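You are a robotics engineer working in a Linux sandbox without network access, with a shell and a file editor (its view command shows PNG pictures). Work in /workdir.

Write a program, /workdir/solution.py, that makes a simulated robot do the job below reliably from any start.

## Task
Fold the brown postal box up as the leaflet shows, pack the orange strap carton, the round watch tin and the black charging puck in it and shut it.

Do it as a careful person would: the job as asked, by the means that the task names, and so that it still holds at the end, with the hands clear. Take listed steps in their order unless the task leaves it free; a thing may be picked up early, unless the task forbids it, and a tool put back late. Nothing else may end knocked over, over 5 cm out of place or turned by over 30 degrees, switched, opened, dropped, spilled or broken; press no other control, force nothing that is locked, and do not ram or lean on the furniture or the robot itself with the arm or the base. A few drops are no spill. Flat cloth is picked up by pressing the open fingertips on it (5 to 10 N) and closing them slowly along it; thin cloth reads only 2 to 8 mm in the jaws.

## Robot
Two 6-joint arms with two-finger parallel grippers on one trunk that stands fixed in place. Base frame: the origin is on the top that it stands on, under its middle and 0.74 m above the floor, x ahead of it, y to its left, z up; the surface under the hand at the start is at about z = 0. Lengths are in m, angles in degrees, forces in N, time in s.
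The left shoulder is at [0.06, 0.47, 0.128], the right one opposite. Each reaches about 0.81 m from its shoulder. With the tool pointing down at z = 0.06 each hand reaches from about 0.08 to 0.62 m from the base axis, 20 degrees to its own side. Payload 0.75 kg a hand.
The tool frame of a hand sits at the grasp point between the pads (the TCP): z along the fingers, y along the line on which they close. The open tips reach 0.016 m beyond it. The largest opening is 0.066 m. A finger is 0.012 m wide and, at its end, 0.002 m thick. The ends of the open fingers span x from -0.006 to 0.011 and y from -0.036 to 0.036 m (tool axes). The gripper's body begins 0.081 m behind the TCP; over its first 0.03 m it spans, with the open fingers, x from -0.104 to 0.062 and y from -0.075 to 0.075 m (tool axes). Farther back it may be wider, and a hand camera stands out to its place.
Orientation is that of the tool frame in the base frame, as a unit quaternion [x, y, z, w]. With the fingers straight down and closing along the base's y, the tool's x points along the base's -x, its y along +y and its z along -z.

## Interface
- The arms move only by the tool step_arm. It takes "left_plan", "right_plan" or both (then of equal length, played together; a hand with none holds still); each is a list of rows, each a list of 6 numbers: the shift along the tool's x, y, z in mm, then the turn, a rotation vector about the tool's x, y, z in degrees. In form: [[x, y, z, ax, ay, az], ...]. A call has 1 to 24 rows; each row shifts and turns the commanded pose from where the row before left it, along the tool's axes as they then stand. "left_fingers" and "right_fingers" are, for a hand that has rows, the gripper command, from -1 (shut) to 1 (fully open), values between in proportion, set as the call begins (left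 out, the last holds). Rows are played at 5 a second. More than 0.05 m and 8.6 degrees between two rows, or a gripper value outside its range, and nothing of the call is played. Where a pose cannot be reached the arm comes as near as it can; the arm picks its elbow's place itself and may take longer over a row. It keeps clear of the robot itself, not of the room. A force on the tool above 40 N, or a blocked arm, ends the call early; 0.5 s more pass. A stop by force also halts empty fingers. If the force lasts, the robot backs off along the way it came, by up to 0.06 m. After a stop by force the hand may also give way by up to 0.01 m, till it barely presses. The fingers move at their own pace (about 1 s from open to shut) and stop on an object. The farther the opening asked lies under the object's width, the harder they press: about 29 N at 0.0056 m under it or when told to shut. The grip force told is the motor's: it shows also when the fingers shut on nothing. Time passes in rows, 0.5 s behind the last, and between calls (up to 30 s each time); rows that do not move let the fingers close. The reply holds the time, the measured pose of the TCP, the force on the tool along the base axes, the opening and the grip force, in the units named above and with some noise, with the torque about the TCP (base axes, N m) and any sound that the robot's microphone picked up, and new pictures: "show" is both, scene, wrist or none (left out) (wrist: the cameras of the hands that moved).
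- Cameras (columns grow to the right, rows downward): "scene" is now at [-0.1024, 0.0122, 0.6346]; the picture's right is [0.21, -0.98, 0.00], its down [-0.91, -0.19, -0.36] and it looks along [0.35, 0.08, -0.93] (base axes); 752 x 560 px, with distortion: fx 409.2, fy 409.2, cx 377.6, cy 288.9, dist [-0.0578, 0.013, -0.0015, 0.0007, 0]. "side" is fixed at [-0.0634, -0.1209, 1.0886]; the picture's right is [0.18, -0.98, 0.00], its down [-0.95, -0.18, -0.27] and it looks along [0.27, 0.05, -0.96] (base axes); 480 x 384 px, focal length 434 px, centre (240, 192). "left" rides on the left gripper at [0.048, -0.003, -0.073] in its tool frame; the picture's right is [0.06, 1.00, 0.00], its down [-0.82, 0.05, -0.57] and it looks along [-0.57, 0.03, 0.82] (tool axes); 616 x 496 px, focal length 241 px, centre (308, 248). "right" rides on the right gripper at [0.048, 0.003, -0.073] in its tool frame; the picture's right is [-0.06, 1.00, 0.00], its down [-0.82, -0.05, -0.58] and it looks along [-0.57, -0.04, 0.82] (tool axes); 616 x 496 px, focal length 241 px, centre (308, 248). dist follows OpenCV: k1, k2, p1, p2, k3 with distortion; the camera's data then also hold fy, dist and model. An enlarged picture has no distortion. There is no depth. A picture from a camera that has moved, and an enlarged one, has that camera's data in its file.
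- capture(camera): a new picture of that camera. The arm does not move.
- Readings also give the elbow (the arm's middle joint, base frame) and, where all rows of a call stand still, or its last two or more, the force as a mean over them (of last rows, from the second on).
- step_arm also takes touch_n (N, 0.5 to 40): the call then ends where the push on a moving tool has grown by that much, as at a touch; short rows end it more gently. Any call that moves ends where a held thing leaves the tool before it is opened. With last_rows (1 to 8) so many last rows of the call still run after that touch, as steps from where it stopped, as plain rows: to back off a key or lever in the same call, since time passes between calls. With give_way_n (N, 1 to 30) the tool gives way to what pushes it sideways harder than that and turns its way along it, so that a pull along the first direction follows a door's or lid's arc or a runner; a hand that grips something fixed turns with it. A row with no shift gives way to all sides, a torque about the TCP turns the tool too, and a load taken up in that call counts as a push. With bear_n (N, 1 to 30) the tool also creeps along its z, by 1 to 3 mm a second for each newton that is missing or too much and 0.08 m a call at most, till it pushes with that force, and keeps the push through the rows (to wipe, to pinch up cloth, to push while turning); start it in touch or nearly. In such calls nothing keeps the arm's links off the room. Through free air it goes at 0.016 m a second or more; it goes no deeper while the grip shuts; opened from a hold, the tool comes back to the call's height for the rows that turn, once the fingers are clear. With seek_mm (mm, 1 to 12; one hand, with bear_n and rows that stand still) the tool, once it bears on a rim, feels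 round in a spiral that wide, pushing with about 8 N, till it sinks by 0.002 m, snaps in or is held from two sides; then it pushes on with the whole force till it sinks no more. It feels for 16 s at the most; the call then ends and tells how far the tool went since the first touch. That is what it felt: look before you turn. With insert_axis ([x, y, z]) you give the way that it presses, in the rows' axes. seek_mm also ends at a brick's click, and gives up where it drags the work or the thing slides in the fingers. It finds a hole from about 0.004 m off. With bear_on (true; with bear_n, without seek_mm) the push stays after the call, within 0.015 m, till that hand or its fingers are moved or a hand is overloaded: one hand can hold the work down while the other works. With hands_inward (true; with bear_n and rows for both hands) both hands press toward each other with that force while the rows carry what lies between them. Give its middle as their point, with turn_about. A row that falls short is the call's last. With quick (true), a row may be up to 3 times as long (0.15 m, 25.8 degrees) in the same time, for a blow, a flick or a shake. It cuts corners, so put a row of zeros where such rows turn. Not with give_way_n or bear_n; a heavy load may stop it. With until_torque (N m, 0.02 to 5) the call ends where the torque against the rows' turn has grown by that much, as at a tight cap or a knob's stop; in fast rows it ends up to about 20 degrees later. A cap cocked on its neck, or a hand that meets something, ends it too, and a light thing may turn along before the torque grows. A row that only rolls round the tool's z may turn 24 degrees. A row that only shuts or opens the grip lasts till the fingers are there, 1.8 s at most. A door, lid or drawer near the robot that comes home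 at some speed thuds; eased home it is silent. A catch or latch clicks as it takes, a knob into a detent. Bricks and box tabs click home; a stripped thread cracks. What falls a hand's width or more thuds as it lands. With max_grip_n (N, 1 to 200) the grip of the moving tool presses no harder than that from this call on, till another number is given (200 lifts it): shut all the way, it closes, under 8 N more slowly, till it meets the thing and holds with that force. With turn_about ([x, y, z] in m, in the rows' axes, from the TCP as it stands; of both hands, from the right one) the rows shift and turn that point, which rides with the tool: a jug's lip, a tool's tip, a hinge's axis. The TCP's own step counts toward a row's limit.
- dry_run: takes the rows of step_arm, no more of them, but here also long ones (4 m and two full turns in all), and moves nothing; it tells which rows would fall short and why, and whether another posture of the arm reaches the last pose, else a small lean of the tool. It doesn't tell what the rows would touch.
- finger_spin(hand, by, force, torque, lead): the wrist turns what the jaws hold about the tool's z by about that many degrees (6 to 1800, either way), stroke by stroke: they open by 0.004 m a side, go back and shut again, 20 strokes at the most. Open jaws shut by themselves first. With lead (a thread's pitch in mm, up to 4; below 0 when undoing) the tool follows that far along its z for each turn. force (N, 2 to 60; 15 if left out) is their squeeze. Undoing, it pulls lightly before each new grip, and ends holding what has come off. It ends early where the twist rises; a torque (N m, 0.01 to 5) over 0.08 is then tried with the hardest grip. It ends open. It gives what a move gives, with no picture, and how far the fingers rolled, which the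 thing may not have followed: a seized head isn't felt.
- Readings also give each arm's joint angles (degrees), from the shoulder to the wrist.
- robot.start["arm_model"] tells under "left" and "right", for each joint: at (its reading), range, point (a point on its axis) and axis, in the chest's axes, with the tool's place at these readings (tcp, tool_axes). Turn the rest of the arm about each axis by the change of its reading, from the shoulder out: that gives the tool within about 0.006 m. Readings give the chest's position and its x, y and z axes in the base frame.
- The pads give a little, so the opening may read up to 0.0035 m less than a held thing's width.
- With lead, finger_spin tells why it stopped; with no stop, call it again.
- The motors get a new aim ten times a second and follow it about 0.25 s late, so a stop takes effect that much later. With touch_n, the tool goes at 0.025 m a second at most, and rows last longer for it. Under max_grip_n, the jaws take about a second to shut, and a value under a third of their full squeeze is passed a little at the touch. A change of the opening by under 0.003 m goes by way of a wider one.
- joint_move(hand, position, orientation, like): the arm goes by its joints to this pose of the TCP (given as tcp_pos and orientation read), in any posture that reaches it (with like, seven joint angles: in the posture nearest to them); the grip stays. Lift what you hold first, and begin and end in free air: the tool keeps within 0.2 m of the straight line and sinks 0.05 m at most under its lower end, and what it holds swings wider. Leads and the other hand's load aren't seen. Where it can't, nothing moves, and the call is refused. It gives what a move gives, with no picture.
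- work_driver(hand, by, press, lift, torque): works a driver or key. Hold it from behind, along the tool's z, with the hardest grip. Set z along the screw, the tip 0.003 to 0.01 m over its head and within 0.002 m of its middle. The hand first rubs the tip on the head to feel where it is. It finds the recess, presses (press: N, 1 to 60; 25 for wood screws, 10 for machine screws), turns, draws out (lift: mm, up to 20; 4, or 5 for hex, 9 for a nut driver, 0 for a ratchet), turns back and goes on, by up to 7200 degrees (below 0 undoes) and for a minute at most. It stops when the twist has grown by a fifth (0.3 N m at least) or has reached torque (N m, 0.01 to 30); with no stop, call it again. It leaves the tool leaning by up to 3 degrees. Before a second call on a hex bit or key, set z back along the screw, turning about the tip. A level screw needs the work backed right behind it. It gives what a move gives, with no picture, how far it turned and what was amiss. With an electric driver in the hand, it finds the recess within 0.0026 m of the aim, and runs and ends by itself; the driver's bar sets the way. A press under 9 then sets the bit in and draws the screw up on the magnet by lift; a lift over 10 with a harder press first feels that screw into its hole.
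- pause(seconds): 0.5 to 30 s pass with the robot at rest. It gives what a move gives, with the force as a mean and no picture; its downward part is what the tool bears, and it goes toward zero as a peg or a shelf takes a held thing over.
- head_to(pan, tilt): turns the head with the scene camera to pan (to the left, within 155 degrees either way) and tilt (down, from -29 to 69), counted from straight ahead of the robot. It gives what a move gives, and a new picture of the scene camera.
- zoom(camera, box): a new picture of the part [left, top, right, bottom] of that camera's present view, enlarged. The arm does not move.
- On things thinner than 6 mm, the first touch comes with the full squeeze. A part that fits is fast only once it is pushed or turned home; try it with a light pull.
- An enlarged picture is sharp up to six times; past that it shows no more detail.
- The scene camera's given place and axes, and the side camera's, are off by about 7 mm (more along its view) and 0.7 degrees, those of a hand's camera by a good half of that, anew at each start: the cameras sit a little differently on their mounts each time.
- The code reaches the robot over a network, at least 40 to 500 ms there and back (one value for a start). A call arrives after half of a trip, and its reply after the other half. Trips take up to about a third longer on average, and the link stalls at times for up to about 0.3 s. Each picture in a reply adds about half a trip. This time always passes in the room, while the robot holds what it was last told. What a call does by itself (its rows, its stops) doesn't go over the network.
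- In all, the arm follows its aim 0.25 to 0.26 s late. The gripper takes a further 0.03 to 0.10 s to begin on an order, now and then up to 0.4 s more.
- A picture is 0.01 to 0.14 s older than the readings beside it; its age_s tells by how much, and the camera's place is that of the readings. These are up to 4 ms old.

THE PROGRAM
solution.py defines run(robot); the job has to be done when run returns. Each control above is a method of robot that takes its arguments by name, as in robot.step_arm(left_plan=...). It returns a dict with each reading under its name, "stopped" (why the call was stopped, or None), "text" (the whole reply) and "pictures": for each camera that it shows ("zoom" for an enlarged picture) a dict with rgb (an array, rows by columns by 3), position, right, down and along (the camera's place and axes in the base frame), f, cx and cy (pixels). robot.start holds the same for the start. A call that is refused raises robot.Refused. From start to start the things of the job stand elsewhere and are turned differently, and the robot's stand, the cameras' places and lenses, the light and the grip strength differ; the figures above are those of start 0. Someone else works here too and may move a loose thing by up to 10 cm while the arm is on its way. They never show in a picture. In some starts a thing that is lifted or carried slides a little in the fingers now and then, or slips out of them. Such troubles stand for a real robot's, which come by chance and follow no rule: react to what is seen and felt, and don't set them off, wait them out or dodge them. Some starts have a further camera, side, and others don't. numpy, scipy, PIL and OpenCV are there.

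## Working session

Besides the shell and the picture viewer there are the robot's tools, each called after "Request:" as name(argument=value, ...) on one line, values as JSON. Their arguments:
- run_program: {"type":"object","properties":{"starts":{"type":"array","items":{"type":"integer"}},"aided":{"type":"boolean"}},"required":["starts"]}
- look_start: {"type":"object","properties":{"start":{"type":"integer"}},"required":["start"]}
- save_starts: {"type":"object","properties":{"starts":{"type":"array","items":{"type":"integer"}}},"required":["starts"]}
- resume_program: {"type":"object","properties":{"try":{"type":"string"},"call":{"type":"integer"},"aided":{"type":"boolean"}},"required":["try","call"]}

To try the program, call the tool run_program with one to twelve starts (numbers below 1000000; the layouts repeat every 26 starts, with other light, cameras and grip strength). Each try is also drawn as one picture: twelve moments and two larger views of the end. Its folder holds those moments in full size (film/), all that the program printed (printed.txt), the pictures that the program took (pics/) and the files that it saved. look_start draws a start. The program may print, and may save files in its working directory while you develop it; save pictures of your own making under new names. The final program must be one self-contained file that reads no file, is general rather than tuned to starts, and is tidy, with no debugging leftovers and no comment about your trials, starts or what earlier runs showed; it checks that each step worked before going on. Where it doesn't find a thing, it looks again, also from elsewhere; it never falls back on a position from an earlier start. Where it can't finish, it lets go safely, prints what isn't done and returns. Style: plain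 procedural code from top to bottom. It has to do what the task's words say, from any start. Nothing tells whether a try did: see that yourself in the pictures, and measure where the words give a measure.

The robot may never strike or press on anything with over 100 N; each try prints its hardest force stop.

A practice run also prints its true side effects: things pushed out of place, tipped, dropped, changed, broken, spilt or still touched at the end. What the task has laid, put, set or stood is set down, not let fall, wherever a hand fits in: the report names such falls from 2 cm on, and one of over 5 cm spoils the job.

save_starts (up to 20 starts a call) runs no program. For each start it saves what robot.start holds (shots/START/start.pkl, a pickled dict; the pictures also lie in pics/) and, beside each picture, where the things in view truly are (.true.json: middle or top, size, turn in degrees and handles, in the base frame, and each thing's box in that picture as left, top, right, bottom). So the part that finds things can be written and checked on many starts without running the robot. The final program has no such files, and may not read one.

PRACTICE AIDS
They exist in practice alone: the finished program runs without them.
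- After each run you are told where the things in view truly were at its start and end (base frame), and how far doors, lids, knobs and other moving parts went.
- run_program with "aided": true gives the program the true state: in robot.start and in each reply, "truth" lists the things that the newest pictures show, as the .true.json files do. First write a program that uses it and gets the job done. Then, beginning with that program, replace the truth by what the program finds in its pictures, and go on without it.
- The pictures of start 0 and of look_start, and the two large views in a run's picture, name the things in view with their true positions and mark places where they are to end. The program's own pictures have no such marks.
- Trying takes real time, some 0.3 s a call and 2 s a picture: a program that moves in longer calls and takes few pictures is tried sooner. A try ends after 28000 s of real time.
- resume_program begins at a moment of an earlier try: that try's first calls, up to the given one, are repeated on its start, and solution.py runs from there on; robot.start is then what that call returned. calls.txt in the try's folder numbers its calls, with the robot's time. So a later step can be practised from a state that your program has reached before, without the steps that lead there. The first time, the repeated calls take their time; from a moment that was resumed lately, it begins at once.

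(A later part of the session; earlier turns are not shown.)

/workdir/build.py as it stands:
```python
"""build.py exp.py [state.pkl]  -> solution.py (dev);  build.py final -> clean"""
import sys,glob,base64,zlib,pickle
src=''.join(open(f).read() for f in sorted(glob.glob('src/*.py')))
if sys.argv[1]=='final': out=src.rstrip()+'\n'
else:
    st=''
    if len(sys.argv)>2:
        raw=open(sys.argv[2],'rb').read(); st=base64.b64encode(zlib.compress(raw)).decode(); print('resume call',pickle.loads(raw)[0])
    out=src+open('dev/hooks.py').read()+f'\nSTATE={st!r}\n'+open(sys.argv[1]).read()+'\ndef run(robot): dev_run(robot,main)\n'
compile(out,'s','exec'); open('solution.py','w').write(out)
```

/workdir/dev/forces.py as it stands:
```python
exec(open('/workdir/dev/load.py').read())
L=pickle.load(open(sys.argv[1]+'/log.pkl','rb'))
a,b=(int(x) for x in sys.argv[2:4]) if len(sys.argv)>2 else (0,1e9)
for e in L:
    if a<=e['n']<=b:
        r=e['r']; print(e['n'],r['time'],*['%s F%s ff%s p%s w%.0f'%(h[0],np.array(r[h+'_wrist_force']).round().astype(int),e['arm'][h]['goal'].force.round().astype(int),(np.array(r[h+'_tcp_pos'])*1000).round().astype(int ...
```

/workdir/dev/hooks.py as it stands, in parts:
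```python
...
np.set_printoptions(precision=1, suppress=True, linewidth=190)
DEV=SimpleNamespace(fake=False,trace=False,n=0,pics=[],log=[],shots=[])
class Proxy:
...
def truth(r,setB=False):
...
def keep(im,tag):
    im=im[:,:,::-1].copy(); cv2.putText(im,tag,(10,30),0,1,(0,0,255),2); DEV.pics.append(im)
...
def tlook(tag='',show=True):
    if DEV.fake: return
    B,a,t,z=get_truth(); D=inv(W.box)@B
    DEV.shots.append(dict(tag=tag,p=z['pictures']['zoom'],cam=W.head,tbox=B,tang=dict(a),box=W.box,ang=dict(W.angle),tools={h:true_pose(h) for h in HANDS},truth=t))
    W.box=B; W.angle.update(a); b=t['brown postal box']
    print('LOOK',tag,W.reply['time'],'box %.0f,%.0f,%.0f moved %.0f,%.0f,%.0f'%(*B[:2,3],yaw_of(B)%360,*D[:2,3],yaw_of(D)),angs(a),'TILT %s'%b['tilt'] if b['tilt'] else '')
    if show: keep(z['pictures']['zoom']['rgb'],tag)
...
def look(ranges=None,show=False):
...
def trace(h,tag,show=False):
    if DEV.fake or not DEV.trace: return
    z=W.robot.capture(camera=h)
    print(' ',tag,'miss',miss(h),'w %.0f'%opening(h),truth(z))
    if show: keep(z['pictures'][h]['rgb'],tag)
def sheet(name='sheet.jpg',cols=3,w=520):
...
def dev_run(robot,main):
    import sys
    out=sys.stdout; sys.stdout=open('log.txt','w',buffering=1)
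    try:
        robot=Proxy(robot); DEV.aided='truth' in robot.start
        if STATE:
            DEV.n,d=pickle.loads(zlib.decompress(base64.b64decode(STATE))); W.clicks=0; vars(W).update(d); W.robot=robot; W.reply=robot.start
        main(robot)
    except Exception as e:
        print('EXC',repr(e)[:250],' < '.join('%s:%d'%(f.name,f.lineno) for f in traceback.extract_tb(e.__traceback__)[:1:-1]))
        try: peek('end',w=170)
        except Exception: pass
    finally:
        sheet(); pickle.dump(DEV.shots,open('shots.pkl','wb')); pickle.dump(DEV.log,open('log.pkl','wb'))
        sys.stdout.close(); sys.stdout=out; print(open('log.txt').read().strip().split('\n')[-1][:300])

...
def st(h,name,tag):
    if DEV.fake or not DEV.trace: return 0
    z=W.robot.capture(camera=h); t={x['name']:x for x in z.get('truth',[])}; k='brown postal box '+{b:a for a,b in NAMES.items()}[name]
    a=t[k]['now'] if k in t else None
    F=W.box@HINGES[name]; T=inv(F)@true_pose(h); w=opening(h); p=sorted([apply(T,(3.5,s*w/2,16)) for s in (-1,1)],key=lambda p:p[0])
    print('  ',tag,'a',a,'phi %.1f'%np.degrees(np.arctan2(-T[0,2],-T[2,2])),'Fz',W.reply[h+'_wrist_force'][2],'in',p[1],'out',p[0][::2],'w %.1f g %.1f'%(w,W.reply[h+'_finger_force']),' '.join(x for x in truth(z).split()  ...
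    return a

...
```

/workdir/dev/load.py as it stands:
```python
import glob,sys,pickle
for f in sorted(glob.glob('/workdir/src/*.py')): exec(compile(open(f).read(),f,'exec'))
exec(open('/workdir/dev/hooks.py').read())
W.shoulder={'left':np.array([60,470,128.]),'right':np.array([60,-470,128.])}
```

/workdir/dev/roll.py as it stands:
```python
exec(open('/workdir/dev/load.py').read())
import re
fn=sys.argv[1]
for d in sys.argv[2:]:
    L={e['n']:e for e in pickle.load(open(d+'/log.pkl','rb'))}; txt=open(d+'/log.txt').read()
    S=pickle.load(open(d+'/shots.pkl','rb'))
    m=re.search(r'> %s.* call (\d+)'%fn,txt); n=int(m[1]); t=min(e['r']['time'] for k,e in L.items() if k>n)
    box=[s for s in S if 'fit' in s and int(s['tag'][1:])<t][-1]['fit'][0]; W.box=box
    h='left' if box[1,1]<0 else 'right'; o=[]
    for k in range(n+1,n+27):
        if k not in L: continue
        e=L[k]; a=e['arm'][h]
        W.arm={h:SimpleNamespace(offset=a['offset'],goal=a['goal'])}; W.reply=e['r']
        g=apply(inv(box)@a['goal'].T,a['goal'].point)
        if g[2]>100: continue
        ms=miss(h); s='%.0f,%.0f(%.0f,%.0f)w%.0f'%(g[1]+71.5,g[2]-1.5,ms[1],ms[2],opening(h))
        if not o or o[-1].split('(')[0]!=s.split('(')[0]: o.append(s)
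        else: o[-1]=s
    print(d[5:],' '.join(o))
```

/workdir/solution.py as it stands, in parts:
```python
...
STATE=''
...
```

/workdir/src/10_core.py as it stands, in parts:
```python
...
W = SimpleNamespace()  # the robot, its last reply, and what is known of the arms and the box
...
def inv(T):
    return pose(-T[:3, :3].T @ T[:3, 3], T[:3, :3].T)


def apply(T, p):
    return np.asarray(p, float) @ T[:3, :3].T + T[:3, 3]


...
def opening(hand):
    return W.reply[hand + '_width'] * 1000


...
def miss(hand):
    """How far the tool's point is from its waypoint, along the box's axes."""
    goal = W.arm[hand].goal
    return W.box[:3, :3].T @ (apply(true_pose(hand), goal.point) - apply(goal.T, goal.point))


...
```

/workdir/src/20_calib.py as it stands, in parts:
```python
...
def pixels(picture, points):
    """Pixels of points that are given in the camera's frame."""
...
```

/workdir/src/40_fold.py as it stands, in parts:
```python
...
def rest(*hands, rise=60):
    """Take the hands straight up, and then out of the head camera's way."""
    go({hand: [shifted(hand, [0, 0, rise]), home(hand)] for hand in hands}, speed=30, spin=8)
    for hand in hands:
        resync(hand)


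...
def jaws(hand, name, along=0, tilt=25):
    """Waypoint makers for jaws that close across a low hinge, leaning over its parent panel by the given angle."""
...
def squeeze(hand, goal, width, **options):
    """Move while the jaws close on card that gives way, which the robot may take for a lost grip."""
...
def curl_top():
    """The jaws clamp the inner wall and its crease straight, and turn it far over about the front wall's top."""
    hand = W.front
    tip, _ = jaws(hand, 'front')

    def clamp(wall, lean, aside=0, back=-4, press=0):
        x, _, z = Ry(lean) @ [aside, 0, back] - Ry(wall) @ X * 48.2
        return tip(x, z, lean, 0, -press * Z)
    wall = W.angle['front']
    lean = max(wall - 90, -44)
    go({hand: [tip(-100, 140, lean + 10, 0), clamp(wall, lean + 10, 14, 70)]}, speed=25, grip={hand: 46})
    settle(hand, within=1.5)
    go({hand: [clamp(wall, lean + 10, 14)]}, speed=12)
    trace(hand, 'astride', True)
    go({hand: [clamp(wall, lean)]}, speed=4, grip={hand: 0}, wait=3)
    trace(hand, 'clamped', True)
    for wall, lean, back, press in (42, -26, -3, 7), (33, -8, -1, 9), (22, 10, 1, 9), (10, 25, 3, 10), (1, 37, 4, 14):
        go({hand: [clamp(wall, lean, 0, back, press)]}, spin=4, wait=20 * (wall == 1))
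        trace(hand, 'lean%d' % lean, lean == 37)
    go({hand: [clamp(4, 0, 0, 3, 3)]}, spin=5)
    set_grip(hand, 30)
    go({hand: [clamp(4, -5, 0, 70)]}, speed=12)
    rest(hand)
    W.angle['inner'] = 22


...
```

View /workdir/runs/054_start37/film.png

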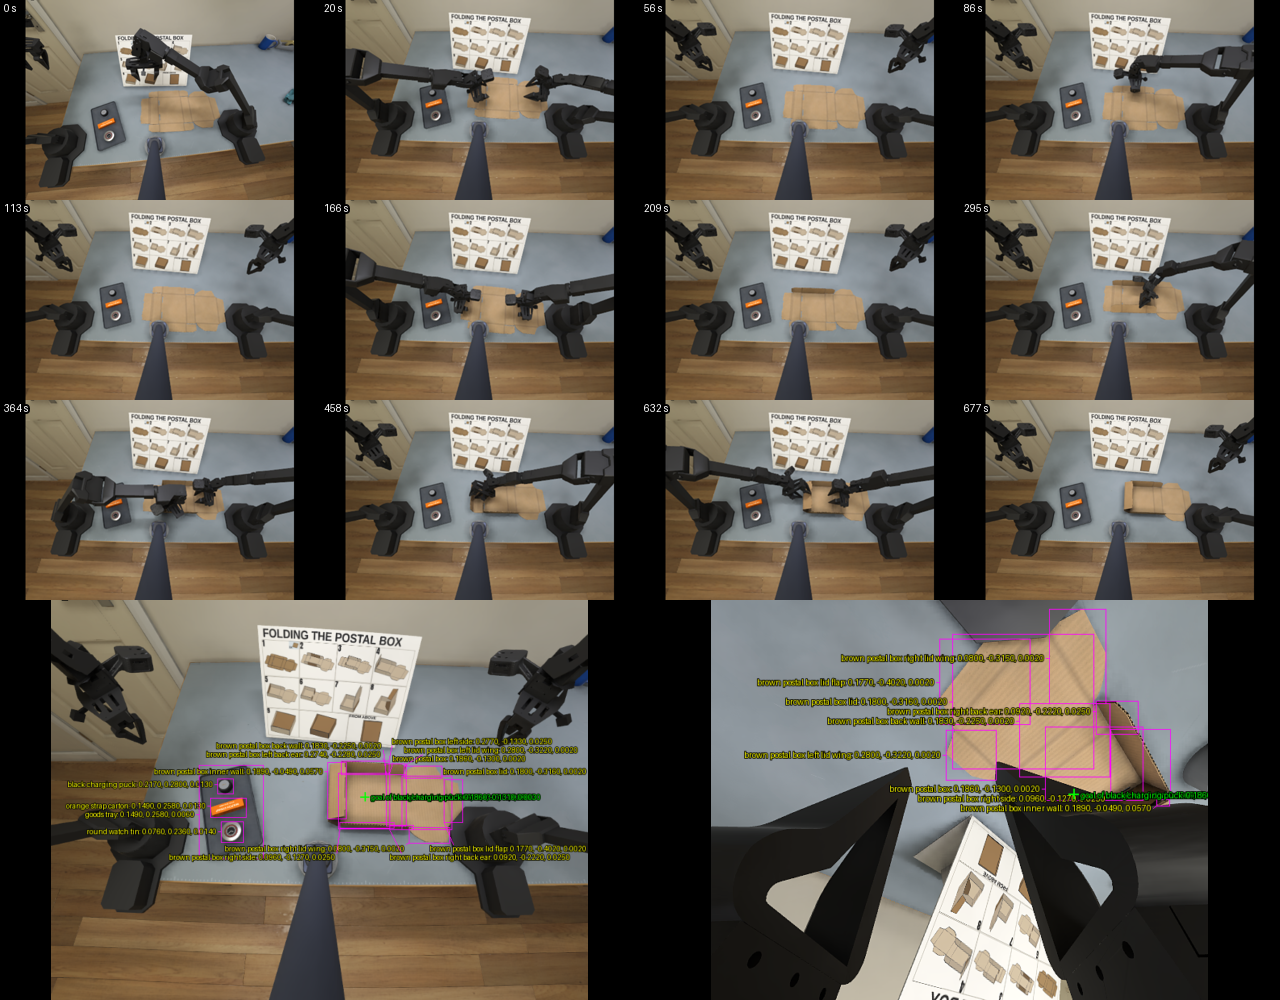

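```bash
cd /workdir; sed -i "s/w%.0f'%(g\[1\]/w%.1f'%(g[1]/; s/if g\[2\]>100: continue/if g[2]>100 and o: break\n        if g[2]>100: continue/" dev/roll.py; python3 dev/roll.py curl_top runs/054_start{37,31,33,41,1,30,40,34,13}; ls runs/054_start37 | head -30; grep -o '"brown postal box wall top[^}]*' runs/054_start37/*.json 2>/dev/null | head -3
```

```text
054_start37 -21,38(-1,0)w46.1 -32,30(0,-1)w2.5 -35,30(-1,-3)w3.6 -40,25(-1,-3)w5.0 -45,19(-0,-3)w5.0 -46,11(-2,-4)w2.2 -46,4(-1,2)w2.2 -48,6(-0,-1)w29.9 -54,73(-1,0)w29.9
054_start31 -20,39(-0,-0)w46.2 -31,31(-0,0)w2.3 -35,30(-2,-3)w3.2 -40,25(-3,-5)w3.4 -45,19(-0,-1)w3.4 -46,11(0,-1)w3.8 -46,4(1,2)w3.8 -48,6(-1,-3)w29.8 -54,73(-0,-1)w29.8
054_start33 -21,38(-0,-1)w46.1 -32,30(0,0)w2.6 -35,30(-3,-4)w3.7 -40,25(-2,-4)w4.9 -45,19(-1,-3)w4.9 -46,11(-1,-3)w4.8 -46,4(-1,-1)w3.9 -48,6(0,-2)w30.3 -54,73(-1,-1)w30.1
054_start41 -21,38(0,-1)w46.0 -32,30(2,0)w2.2 -35,30(-1,-1)w2.7 -40,25(-3,-4)w2.7 -45,19(-2,-4)w2.4 -46,11(-2,-3)w2.5 -46,4(-1,-1)w3.2 -48,6(2,-3)w29.5 -54,73(0,-2)w29.5
054_start1 -21,38(0,-1)w46.4 -32,31(1,0)w2.2 -35,30(1,1)w2.6 -40,25(-1,-2)w3.2 -45,19(-1,-3)w2.6 -46,11(-1,-3)w2.2 -46,4(-1,-0)w2.6 -48,6(0,-2)w30.4 -54,73(-0,-1)w30.4
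054_start30 -21,37(-0,-1)w45.8 -33,30(1,2)w2.2 -35,30(-2,-2)w3.1 -40,25(-2,-3)w3.3 -45,19(-1,-2)w3.5 -46,11(-1,-2)w3.7 -46,4(-1,-1)w3.3 -48,6(-0,-2)w29.7 -54,73(0,0)w29.7
054_start40 -21,37(-1,-0)w46.0 -32,30(-0,0)w2.4 -35,30(-3,-3)w3.4 -40,25(-2,-2)w4.4 -45,19(-0,-2)w4.4 -46,11(-1,-2)w4.4 -46,4(-0,-0)w4.0 -48,6(-1,-2)w30.0 -54,73(-1,-1)w30.0
054_start34 -21,38(-0,0)w46.5 -32,30(-0,-0)w2.3 -35,30(-3,-3)w3.6 -40,25(-2,-3)w4.3 -45,19(-1,-2)w4.3 -46,11(-1,-2)w4.3 -46,4(-1,-1)w4.0 -48,6(-2,-4)w30.0 -54,73(-0,-1)w30.0
054_start13 -21,37(1,-1)w45.9 -32,30(2,1)w2.3 -35,30(-2,-2)w3.0 -40,25(-1,-2)w4.0 -45,19(0,-2)w4.0 -46,11(-1,-1)w4.0 -46,4(-1,-2)w3.6 -48,6(1,-2)w29.7 -54,73(1,-0)w29.7
calls.txt
film
film.png
log.pkl
log.txt
pics
printed.txt
sheet.jpg
shots.pkl
solution.py
state_1.pkl
state_2.pkl
state_3.pkl
state_4.pkl
```

```bash
cd /workdir; python3 - <<'EOF'
s=open('build.py').read()
s=s.replace('''    st=''
    if len(sys.argv)>2:
        raw=open(sys.argv[2],'rb').read(); st=base64.b64encode(zlib.compress(raw)).decode(); print('resume call',pickle.loads(raw)[0])
''','''    st={}
    import re,os
    for f in sys.argv[2:]:
        raw=open(f,'rb').read(); n=pickle.loads(raw)[0]
        t=float(re.search(r'call %d t (\\S+)'%n,''.join(l for l in open(os.path.dirname(f)+'/log.txt') if l.startswith('== mark')))[1])
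        st[t]=base64.b64encode(zlib.compress(raw)).decode(); print(f,'resume call',n,t)
''')
open('build.py','w').write(s)
s=open('dev/hooks.py').read()
s=s.replace("base64.b64decode(STATE)","base64.b64decode(STATE[min(STATE,key=lambda t:abs(t-robot.start['time']))])")
s=s.replace('''    z=W.robot.capture(camera=h)
    print(' ',tag,'miss',miss(h),'w %.0f'%opening(h),truth(z))
    if show: keep(z['pictures'][h]['rgb'],tag)''','''    z=W.robot.capture(camera=h); c,w=DEV.focus
    u,v=pixels(W.scene,apply(inv(W.head)@W.box,c)); w=w*W.scene['f']/400
    y=W.robot.zoom(camera='scene',box=[int(u-w),int(v-w*.75),int(u+w),int(v+w*.75)])
    both={'truth':list({x['name']:x for x in z.get('truth',[])+y.get('truth',[])}.values())}
    print(' ',tag,'miss',miss(h),'w %.1f g %.0f'%(opening(h),W.reply[h+'_finger_force']),' '.join(x for x in truth(both).split() if x[0] not in DEV.hide))
    if show: keep((y['pictures']['zoom'] if DEV.head else z['pictures'][h])['rgb'],tag)''')
s=s.replace("DEV=SimpleNamespace(","DEV=SimpleNamespace(focus=((20,-100,30),65),hide='LR',head=True,")
open('dev/hooks.py','w').write(s)
EOF
cat > exp.py <<'EOF'
def main(robot):
    DEV.trace=True
    curl_top(); look({'front': (0, 60), 'top': (0, 85)})
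    tlook()
EOF
sed -i "s/trace(hand, 'lean%d' % lean, lean == 37)/trace(hand, 'lean%d' % lean, True)/" src/40_fold.py
python3 build.py exp.py runs/054_start{37,31}/state_4.pkl
```

```text
runs/054_start37/state_4.pkl resume call 314 517.5
runs/054_start31/state_4.pkl resume call 264 426.7
```

Request:
resume_program(try="054_start37", call=314, aided=true)

```text
start 37: the program ran to its end; ended at 562 s after 44 calls; force stops 0; side effects: none; picture: runs/055_start37/film.png
truly, at the start (base frame, m): brown postal box middle [0.205, -0.108, 0.002], turned 177.0 degrees; orange strap carton middle [0.149, 0.258, 0.013], turned 110.0 degrees; brown postal box inside top [0.205, -0.109, 0.003], turned 177.0 degrees; round watch tin middle [0.076, 0.236, 0.014], turned 107.0 degrees; black charging puck middle [0.217, 0.28, 0.013], turned 107.0 degrees; brown postal box left front ear middle [0.321, -0.016, 0.002], turned to -0.0 degrees (shut 90.0, open 0.0); brown postal box wall top middle [0.212, 0.015, 0.002], turned to -0.0 degrees (shut 90.0, open 0.0); brown postal box front wall middle [0.211, -0.012, 0.002], turned to -0.0 degrees (shut 90.0, open 0.0); brown postal box inner wall middle [0.214, 0.042, 0.002], turned to 0.0 degrees (shut 90.0, open 0.0); postal box leaflet middle [0.481, -0.04, 0.133], turned -95.0 degrees; brown postal box left side middle [0.316, -0.114, 0.002], turned to 0.0 degrees (shut 90.0, open 0.0); brown postal box right front ear middle [0.1, -0.004, 0.002], turned to -0.0 degrees (shut 90.0, open 0.0); brown postal box left back ear middle [0.31, -0.209, 0.002], turned to 0.0 degrees (shut 90.0, open 0.0); brown postal box right side middle [0.095, -0.101, 0.002], turned to 0.0 degrees (shut 90.0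, open 0.0); brown postal box back wall middle [0.2, -0.203, 0.002], turned to -0.0 degrees (shut 90.0, open 0.0); goods tray middle [0.149, 0.258, 0.006], turned 107.0 degrees
truly, at the end (base frame, m): brown postal box middle [0.187, -0.103, 0.002], turned 179.0 degrees; orange strap carton middle [0.149, 0.258, 0.013], turned 110.0 degrees; brown postal box inside top [0.187, -0.105, 0.003], turned 179.0 degrees; round watch tin middle [0.076, 0.236, 0.014], turned 107.0 degrees; black charging puck middle [0.217, 0.28, 0.013], turned 107.0 degrees; brown postal box lid flap middle [0.182, -0.376, 0.002], turned to 0.4 degrees (shut 90.0, open 0.0); brown postal box left lid wing middle [0.284, -0.294, 0.002], turned to 0.3 degrees (shut 90.0, open 0.0); brown postal box lid middle [0.184, -0.29, 0.002], turned to 0.0 degrees (shut 90.0, open 0.0); goods tray middle [0.149, 0.258, 0.006], turned 107.0 degrees; brown postal box left back ear middle [0.277, -0.2, 0.025], turned to -0.9 degrees (shut 90.0, open 0.0); brown postal box right lid wing middle [0.084, -0.291, 0.002], turned to 0.4 degrees (shut 90.0, open 0.0); brown postal box back wall middle [0.185, -0.199, 0.002], turned to -0.0 degrees (shut 90.0, open 0.0); brown postal box right back ear middle [0.094, -0.197, 0.025], turned to -0.9 degrees (shut 90.0, open 0.0); brown postal box left side middle [0.278, -0.105, 0.025], turned to 79.3 degrees (shut 90.0, open 0.0); brown postal box right side middle [0.096, -0.102, 0.025], turned to 80.4 degrees (shut 90.0, open 0.0); brown postal box left front ear middle [0.25, -0.034, 0.031], turned to 85.7 degrees (shut 90.0, open 0.0)
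truly, parts that move: brown postal box left front ear turns from 90 (shut) to 0 (open) degrees: -0 at the start, -4.7 to 147.5 on the way, 85.7 at the end; brown postal box wall top turns from 90 (shut) to 0 (open) degrees: -0 at the start, -1 to 99.9 on the way, 53.9 at the end; brown postal box front wall turns from 90 (shut) to 0 (open) degrees: -0 at the start, -0.2 to 83.9 on the way, 14 at the end; brown postal box inner wall turns from 90 (shut) to 0 (open) degrees: 0 at the start, -0.3 to 70.4 on the way, 24.1 at the end; brown postal box left side turns from 90 (shut) to 0 (open) degrees: 0 at the start, 0 to 137.9 on the way, 79.3 at the end; brown postal box right front ear turns from 90 (shut) to 0 (open) degrees: -0 at the start, -5.4 to 147.8 on the way, 85.8 at the end; brown postal box left back ear turns from 90 (shut) to 0 (open) degrees: 0 at the start, -4.9 to 0.1 on the way, -0.9 at the end; brown postal box right side turns from 90 (shut) to 0 (open) degrees: 0 at the start, 0 to 138.4 on the way, 80.4 at the end
LOOK  556.9 box 184,-103,179 moved 0,-1,-0 L=79 R=80 Lf=86
```

```bash
cd /workdir; d=$(ls -d runs/* | tail -1); echo $d; cat $d/log.txt | cut -c1-200
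```

```text
runs/055_start37
> curl_top call 314
  astride miss [-0.2  2.2 -1. ] w 46.1 g 0 dbox 0,-0,-0 F=44 T=1 I=39
  clamped miss [-0.3  2.6  0.6] w 2.5 g 23 dbox -1,1,-0 F=44 T=-1 I=10
  lean-26 miss [-1.4  1.8  1.8] w 3.6 g 23 dbox -1,-2,-0 F=46 T=10 I=16
  lean-8 miss [-1.6  0.1  0.8] w 6.8 g 23 dbox -1,-2,-0 F=36 T=27 I=26
  lean10 miss [-1.9 -2.5 -3.1] w 3.2 g 23 dbox -1,-0,-0 TILT 1 z0.002 F=18 T=64 I=26
  lean25 miss [-2.1 -2.3 -2.6] w 4.0 g 23 dbox -1,1,-0 TILT 1 z0.002 F=8 T=80 I=34
  lean37 miss [-2.  -0.9 -1.2] w 3.2 g 23 dbox -1,3,-0 TILT 1 z0.002 T=100 I=34
LOOK t556 184,-103,179 mv 1,7,-0 sh 0.77 F=13 T=58 | err -0,1,0.3 | true  
LOOK  556.9 box 184,-103,179 moved 0,-1,-0 L=79 R=80 Lf=86 
```

```bash
cd /workdir; sed -i "s/if g\[2\]>100 and o: break/if g[2]>100 and len(o)>3: break/" dev/roll.py; python3 dev/roll.py roll_in runs/054_start{41,30,35,36,40} | sed -E 's/^([^ ]+) .* (-[23],36\()/\1 \2/'; grep -h STOP runs/054_start{41,31,33}/log.txt | cut -c1-170; python3 dev/forces.py runs/054_start31 298 310 | cut -c1-60;  python3 dev/forces.py runs/054_start34 305 318 | cut -c1-60
```

```text
054_start41 -2,36(2,2)w42.1 36,27(-5,-10)w39.1 30,20(-1,1)w29.8 22,14(2,4)w21.7 15,11(4,7)w17.5 8,8(6,11)w14.4 8,10(4,13)w55.6
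054_start30 -2,36(2,1)w42.2 36,27(-7,-9)w39.4 30,20(-4,-9)w30.6 22,14(-1,-3)w22.7 15,11(-0,-1)w17.6 8,8(2,2)w8.6 8,10(-1,1)w56.3
054_start35 -2,36(1,-1)w41.9 36,27(-7,-10)w39.2 30,20(-3,-6)w29.6 22,14(0,-1)w21.6 15,11(0,3)w13.0 8,8(3,6)w8.2 8,10(3,15)w55.8
054_start36 -2,36(2,1)w42.4 36,27(-5,-9)w39.4 30,20(-5,-9)w30.0 22,14(-1,-1)w19.4 15,11(2,3)w14.8 8,8(2,5)w8.4 8,10(4,14)w56.0
054_start40 -3,36(2,0)w42.0 36,27(-6,-10)w39.6 30,20(-3,-8)w33.2 22,14(2,1)w21.2 15,11(4,4)w15.2 8,8(5,7)w8.4 8,10(4,11)w55.6
   STOP call 344 t 549.3 stopped in row 4 (left hand): the held thing left the tool; the commanded pose is now the  squeeze:922 < roll_in:1005 < g:1624
   STOP call 346 t 552.6 stopped in row 4 (left hand): the held thing left the tool; the commanded pose is now the  squeeze:922 < roll_in:1005 < g:1624
   STOP call 646 t 1053.1 stopped in row 1 (left hand): the force on the tool passed its limit at 47 N (the readings let_go:739 < g:1624 < pack:1293
   STOP call 315 t 547.1 stopped in row 4 (left hand): the held thing left the tool; the commanded pose is now the  squeeze:922 < roll_in:1005 < g:1624
   STOP call 317 t 551.2 stopped in row 4 (left hand): the held thing left the tool; the commanded pose is now the  squeeze:922 < roll_in:1005 < g:1624
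298 484.5 l F[-4 13  2] ff[ 0 -5 -1] p[192 -35  66] w66 r F[
299 485.6 l F[-3 13  2] ff[ 0 -6 -1] p[192 -40  66] w66 r F[
300 487.2 l F[-2 11  2] ff[ 0 -4 -5] p[195 -43  58] w54 r F[
301 488.9 l F[-2 11  2] ff[ 0 -4 -4] p[197 -49  56] w46 r F[
302 490.4 l F[-2 12  2] ff[ 0 -3 -4] p[199 -52  52] w42 r F[
303 493.0 l F[-2 11  2] ff[ 0 -3 -4] p[199 -52  52] w42 r F[
304 496.5 l F[0 9 2] ff[ 0 -3 -4] p[198 -52  52] w42 r F[-3 
306 499.9 l F[-2 14 -1] ff[  0   0 -10] p[200 -43  26] w39 r
307 501.6 l F[ 1 -4  3] ff[  0   0 -10] p[199 -44  22] w30 r
308 503.2 l F[  2 -11   7] ff[  0   0 -10] p[199 -45  22] w2
309 504.9 l F[  2 -13   8] ff[  0   0 -10] p[199 -46  24] w1
310 510.1 l F[  2 -12   7] ff[ 0  0 -6] p[198 -44  28] w2 r 
305 515.3 l F[-2 10  2] ff[ 1 -6 -6] p[194 -42  63] w54 r F[
306 516.8 l F[-3 12  2] ff[ 0 -4 -4] p[192 -45  61] w46 r F[
307 518.3 l F[-3 11  2] ff[ 0 -4 -4] p[191 -48  57] w42 r F[
308 521.0 l F[-2 10  2] ff[ 0 -4 -4] p[191 -48  57] w42 r F[
309 524.5 l F[-2  9  1] ff[ 0 -4 -4] p[191 -48  57] w42 r F[
311 527.6 l F[-3 11  2] ff[  0   0 -10] p[190 -42  36] w39 r
312 529.8 l F[ 1 -1  6] ff[  0   0 -10] p[191 -43  31] w31 r
313 531.5 l F[  2 -10   6] ff[  0   0 -10] p[191 -42  29] w2
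314 533.7 l F[  2 -12   9] ff[  0   0 -10] p[191 -40  29] w1
315 539.0 l F[ 0 -2  3] ff[ 0  0 -6] p[190 -34  28] w8 r F[0
316 541.1 l F[-2  2 -3] ff[0 0 0] p[191 -34  32] w56 r F[0 2
317 545.6 l F[-1 -1 -4] ff[0 0 0] p[231 394 247] w56 r F[0 2
```

```bash
cd /workdir; cat > dev/mkstate.py <<'EOF'
"""mkstate.py run_dir call -> run_dir/state_cN.pkl"""
exec(open('/workdir/dev/load.py').read())
d,n=sys.argv[1],int(sys.argv[2])
states=[pickle.load(open(f,'rb')) for f in glob.glob(d+'/state_[0-9]*.pkl')]
_,w=max([s for s in states if s[0]<=n],key=lambda s:s[0])
e=[e for e in pickle.load(open(d+'/log.pkl','rb')) if e['n']==n][0]; t=e['r']['time']
for h,a in e['arm'].items():
    A=w['arm'][h]; A.command,A.q,A.way,A.bias,A.goal=a['cmd'],a['q'],a['way'],a['bias'],a['goal']
S=[s for s in pickle.load(open(d+'/shots.pkl','rb')) if 'fit' in s and int(s['tag'][1:])<t]
w['box'],w['angle']=S[-1]['fit'][:2]
pickle.dump((n,w),open(f'{d}/state_c{n}.pkl','wb')); open(d+'/log.txt','a').write(f'== mark c{n} call {n} t {t}\n')
EOF
python3 dev/mkstate.py runs/054_start31 304; python3 dev/mkstate.py runs/054_start41 341;  python3 dev/forces.py runs/054_start41 337 346 | cut -c1-60
cat > exp.py <<'EOF'
def main(robot):
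    DEV.trace=True; DEV.hide=''; DEV.focus=((0,-60,30),75)
    hand=W.front
    tip, _ = jaws(hand, 'front')
    def tt(tag):
        DEV.head=True; trace(hand,tag,True); keep(robot.capture(camera=hand)['pictures'][hand]['rgb'],tag)
    tt('before'); rest(W.back)
    for x, z, width in (36, 27, 39), (30, 20, 30), (22, 14, 21), (15, 11, 13):
        squeeze(hand, tip(x, z, 0, width + 1, -10 * Z), width, speed=4, wait=3)
        tt('w%d'%width)
    squeeze(hand, tip(8.3, 8, 0, 10, -6 * Z), 0, wait=20)
    tt('sq')
EOF
python3 build.py exp.py runs/054_start31/state_c304.pkl runs/054_start41/state_c341.pkl
```

```text
337 535.7 l F[-2 11  2] ff[ 0 -4 -5] p[197 -40  66] w54 r F[
338 537.5 l F[-2 11  2] ff[ 0 -5 -4] p[197 -43  64] w46 r F[
339 538.9 l F[-2 14  5] ff[ 0 -4 -4] p[196 -47  64] w42 r F[
340 541.6 l F[ 0 11  4] ff[ 0 -4 -4] p[196 -47  62] w42 r F[
341 545.0 l F[-1  8  4] ff[ 0 -4 -4] p[196 -47  62] w42 r F[
343 548.0 l F[-4 12  1] ff[  0   0 -10] p[196 -41  38] w39 r
344 549.3 l F[ 0 -1  0] ff[  0   0 -10] p[197 -42  35] w33 r
345 551.4 l F[ 1 -3  0] ff[  0   0 -10] p[196 -44  42] w30 r
346 552.6 l F[0 0 1] ff[  0   0 -10] p[196 -42  38] w24 r F[
runs/054_start31/state_c304.pkl resume call 304 496.5
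runs/054_start41/state_c341.pkl resume call 341 545.0
```

Request:
resume_program(try="054_start31", call=304, aided=true)

```text
start 31: the program ran to its end; ended at 516 s after 25 calls; force stops 0; side effects: post box front is still touched; post box roll is still touched; post box inner is still touched; picture: runs/056_start31/film.png
truly, at the start (base frame, m): brown postal box middle [0.157, -0.07, 0.002], turned -170.0 degrees; orange strap carton middle [0.264, 0.309, 0.013], turned -156.0 degrees; brown postal box inside top [0.158, -0.071, 0.003], turned -170.0 degrees; round watch tin middle [0.291, 0.238, 0.014], turned -159.0 degrees; black charging puck middle [0.238, 0.376, 0.013], turned -159.0 degrees; goods tray middle [0.264, 0.309, 0.006], turned -159.0 degrees; brown postal box lid flap middle [0.203, -0.338, 0.002], turned to 0.0 degrees (shut 90.0, open 0.0); brown postal box left lid wing middle [0.288, -0.24, 0.002], turned to 0.0 degrees (shut 90.0, open 0.0); brown postal box lid middle [0.189, -0.253, 0.002], turned to 0.0 degrees (shut 90.0, open 0.0); postal box leaflet middle [0.442, -0.115, 0.133], turned -75.0 degrees; brown postal box left back ear middle [0.282, -0.145, 0.002], turned to 0.0 degrees (shut 90.0, open 0.0); brown postal box right lid wing middle [0.09, -0.273, 0.002], turned to 0.0 degrees (shut 90.0, open 0.0); brown postal box back wall middle [0.173, -0.164, 0.002], turned to -0.0 degrees (shut 90.0, open 0.0)
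truly, at the end (base frame, m): brown postal box middle [0.194, -0.109, 0.002], turned 178.0 degrees; orange strap carton middle [0.264, 0.309, 0.013], turned -156.0 degrees; brown postal box inside top [0.194, -0.11, 0.003], turned 178.0 degrees; round watch tin middle [0.291, 0.238, 0.014], turned -159.0 degrees; black charging puck middle [0.238, 0.376, 0.013], turned -159.0 degrees; brown postal box front wall middle [0.197, -0.032, 0.025], turned to 77.4 degrees (shut 90.0, open 0.0); brown postal box wall top middle [0.197, -0.027, 0.052], turned to 14.8 degrees (shut 90.0, open 0.0); brown postal box inner wall middle [0.197, -0.034, 0.078], turned to 15.1 degrees (shut 90.0, open 0.0); brown postal box left front ear middle [0.258, -0.041, 0.03], turned to 86.9 degrees (shut 90.0, open 0.0); brown postal box right front ear middle [0.135, -0.036, 0.03], turned to 86.8 degrees (shut 90.0, open 0.0); brown postal box left side middle [0.284, -0.112, 0.025], turned to 80.9 degrees (shut 90.0, open 0.0); brown postal box right side middle [0.103, -0.105, 0.025], turned to 80.6 degrees (shut 90.0, open 0.0); brown postal box back wall middle [0.19, -0.204, 0.002], turned to -0.0 degrees (shut 90.0, open 0.0); brown postal box left back ear middle [0.28, -0.207, 0.025], turned to -0.9 degrees (shut 90.0, open 0.0); brown postal box right back ear middle [0.099, -0.2, 0.025], turned to -0.9 degrees (shut 90.0, open 0.0); brown postal box lid flap middle [0.182, -0.38, 0.002], turned to 0.5 degrees (shut 90.0, open 0.0)
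truly, parts that move: brown postal box lid flap turns from 90 (shut) to 0 (open) degrees: 0 at the start, 0 to 0.5 on the way, 0.5 at the end; brown postal box left lid wing turns from 90 (shut) to 0 (open) degrees: 0 at the start, 0 to 0.4 on the way, 0.4 at the end; brown postal box lid turns from 90 (shut) to 0 (open) degrees: 0 at the start, -0.3 to 2.7 on the way, 0 at the end; brown postal box left back ear turns from 90 (shut) to 0 (open) degrees: 0 at the start, -7 to 0.1 on the way, -0.9 at the end; brown postal box right lid wing turns from 90 (shut) to 0 (open) degrees: 0 at the start, 0 to 0.3 on the way, 0.3 at the end; brown postal box back wall turns from 90 (shut) to 0 (open) degrees: -0 at the start, -3.6 to 0.3 on the way, -0 at the end; brown postal box right back ear turns from 90 (shut) to 0 (open) degrees: 0 at the start, -6 to 0.3 on the way, -0.9 at the end; brown postal box inner wall turns from 90 (shut) to 0 (open) degrees: 0 at the start, -0.6 to 69.9 on the way, 15.1 at the end
  sq miss [2.1 5.5 5.4] w 6.3 g 11 dbox 1,12,2 L=81 R=81 Lf=87 Rf=87 F=77 T=15 I=15
```

Request:
resume_program(try="054_start41", call=341, aided=true)

```text
start 41: the program ran to its end; ended at 565 s after 25 calls; force stops 0; side effects: post box front is still touched; post box inner is still touched; picture: runs/057_start41/film.png
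truly, at the start (base frame, m): brown postal box middle [0.178, -0.102, 0.002], turned 146.0 degrees; orange strap carton middle [0.172, 0.243, 0.013], turned -97.0 degrees; brown postal box inside top [0.177, -0.104, 0.003], turned 146.0 degrees; round watch tin middle [0.247, 0.23, 0.014], turned -100.0 degrees; black charging puck middle [0.101, 0.254, 0.013], turned -100.0 degrees; brown postal box wall top middle [0.246, 0.0, 0.002], turned to -0.0 degrees (shut 90.0, open 0.0); brown postal box inner wall middle [0.261, 0.023, 0.002], turned to 0.0 degrees (shut 90.0, open 0.0); brown postal box front wall middle [0.23, -0.022, 0.002], turned to -0.0 degrees (shut 90.0, open 0.0); brown postal box left front ear middle [0.323, -0.082, 0.002], turned to -0.0 degrees (shut 90.0, open 0.0); postal box leaflet middle [0.483, -0.093, 0.133], turned -99.0 degrees; brown postal box left side middle [0.27, -0.163, 0.002], turned to 0.0 degrees (shut 90.0, open 0.0); brown postal box right front ear middle [0.139, 0.04, 0.002], turned to -0.0 degrees (shut 90.0, open 0.0); brown postal box right side middle [0.085, -0.041, 0.002], turned to 0.0 degrees (shut 90.0, open 0.0); brown postal box back wall middle [0.125, -0.182, 0.002], turned to -0.0 degrees (shut 90.0, open 0.0); brown postal box left back ear middle [0.217, -0.243, 0.002], turned to 0.0 degrees (shut 90.0, open 0.0); goods tray middle [0.172, 0.243, 0.006], turned -100.0 degrees
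truly, at the end (base frame, m): brown postal box middle [0.191, -0.104, 0.002], turned 180.0 degrees; orange strap carton middle [0.172, 0.243, 0.013], turned -97.0 degrees; brown postal box inside top [0.191, -0.106, 0.004], turned 180.0 degrees; round watch tin middle [0.247, 0.23, 0.014], turned -100.0 degrees; black charging puck middle [0.101, 0.254, 0.013], turned -100.0 degrees; brown postal box inner wall middle [0.191, -0.039, 0.028], turned to 106.9 degrees (shut 90.0, open 0.0); brown postal box front wall middle [0.191, -0.032, 0.026], turned to 89.8 degrees (shut 90.0, open 0.0); brown postal box wall top middle [0.191, -0.035, 0.051], turned to 73.4 degrees (shut 90.0, open 0.0); brown postal box left front ear middle [0.249, -0.036, 0.026], turned to 89.6 degrees (shut 90.0, open 0.0); brown postal box right front ear middle [0.133, -0.035, 0.026], turned to 89.6 degrees (shut 90.0, open 0.0); brown postal box left side middle [0.278, -0.104, 0.026], turned to 88.5 degrees (shut 90.0, open 0.0); brown postal box right side middle [0.104, -0.104, 0.026], turned to 88.5 degrees (shut 90.0, open 0.0); brown postal box back wall middle [0.19, -0.2, 0.003], turned to -0.7 degrees (shut 90.0, open 0.0); brown postal box left back ear middle [0.278, -0.199, 0.027], turned to -0.9 degrees (shut 90.0, open 0.0); brown postal box right back ear middle [0.103, -0.199, 0.027], turned to -0.9 degrees (shut 90.0, open 0.0); brown postal box lid flap middle [0.19, -0.376, 0.002], turned to 0.4 degrees (shut 90.0, open 0.0)
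truly, parts that move: brown postal box wall top turns from 90 (shut) to 0 (open) degrees: -0 at the start, -0.4 to 101.8 on the way, 73.4 at the end; brown postal box inner wall turns from 90 (shut) to 0 (open) degrees: 0 at the start, -0.5 to 106.9 on the way, 106.9 at the end; brown postal box front wall turns from 90 (shut) to 0 (open) degrees: -0 at the start, -0.2 to 91.2 on the way, 89.8 at the end; brown postal box left front ear turns from 90 (shut) to 0 (open) degrees: -0 at the start, -4.6 to 148.5 on the way, 89.6 at the end; brown postal box left side turns from 90 (shut) to 0 (open) degrees: 0 at the start, 0 to 137.8 on the way, 88.5 at the end; brown postal box right front ear turns from 90 (shut) to 0 (open) degrees: -0 at the start, -3.7 to 147.8 on the way, 89.6 at the end; brown postal box right side turns from 90 (shut) to 0 (open) degrees: 0 at the start, 0 to 137.3 on the way, 88.5 at the end; brown postal box back wall turns from 90 (shut) to 0 (open) degrees: -0 at the start, -0.8 to 0.3 on the way, -0.7 at the end
  sq miss [0.5 2.8 3.4] w 8.3 g 26 dbox 0,2,1 TILT 1 z0.002 L=88 R=88 Lf=90 Rf=90 F=90 T=73 I=107
```

```bash
cd /workdir; for d in $(ls -d runs/* | tail -2); do echo $d; cat $d/log.txt | cut -c1-200; done
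```

```text
runs/056_start31
  before miss [-0.1  2.2  0.5] w 42.0 g 0 dbox 1,-0,1 L=85 R=85 Lf=93 Rf=93 F=89 T=59 I=50
  w39 miss [  0.3  -6.7 -12.2] w 39.1 g 0 dbox 1,16,1 L=81 R=81 Lf=85 Rf=86 F=54 T=52 I=35
  w30 miss [  1.   -4.3 -10.5] w 30.0 g 0 dbox 1,24,1 L=81 R=81 Lf=85 Rf=86 F=51 T=52 I=35
  w21 miss [ 0.7 -0.  -4.1] w 22.3 g 4 dbox 1,24,1 L=81 R=81 Lf=85 Rf=86 F=54 T=45 I=31
  w13 miss [0.9 3.6 0.9] w 14.5 g 7 dbox 0,21,1 L=81 R=81 Lf=85 Rf=86 F=65 T=31 I=23
  sq miss [2.1 5.5 5.4] w 6.3 g 11 dbox 1,12,2 L=81 R=81 Lf=87 Rf=87 F=77 T=15 I=15
runs/057_start41
  before miss [-0.4  2.6  2.2] w 42.1 g 0 dbox -1,0,1 L=86 R=86 Lf=100 Rf=101 Rb=-1 F=91 T=58 I=43
  w39 miss [ 0.  -5.9 -9.7] w 39.1 g 1 dbox 0,-7,1 L=89 R=89 Lf=89 Rf=89 Rb=-1 F=87 T=88 I=51
  w30 miss [ 0.4 -3.2 -6.3] w 29.8 g 2 dbox 0,-2,1 L=89 R=89 Lf=90 Rf=90 F=88 T=89 I=62
  w21 miss [ 0.6 -0.6 -1.9] w 22.1 g 8 dbox 0,0,1 L=90 R=90 Lf=90 Rf=90 F=89 T=93 I=67
  w13 miss [0.5 0.4 1.3] w 17.3 g 20 dbox 0,1,1 L=88 R=88 Lf=90 Rf=90 F=89 T=80 I=87
  sq miss [0.5 2.8 3.4] w 8.3 g 26 dbox 0,2,1 TILT 1 z0.002 L=88 R=88 Lf=90 Rf=90 F=90 T=73 I=107
```

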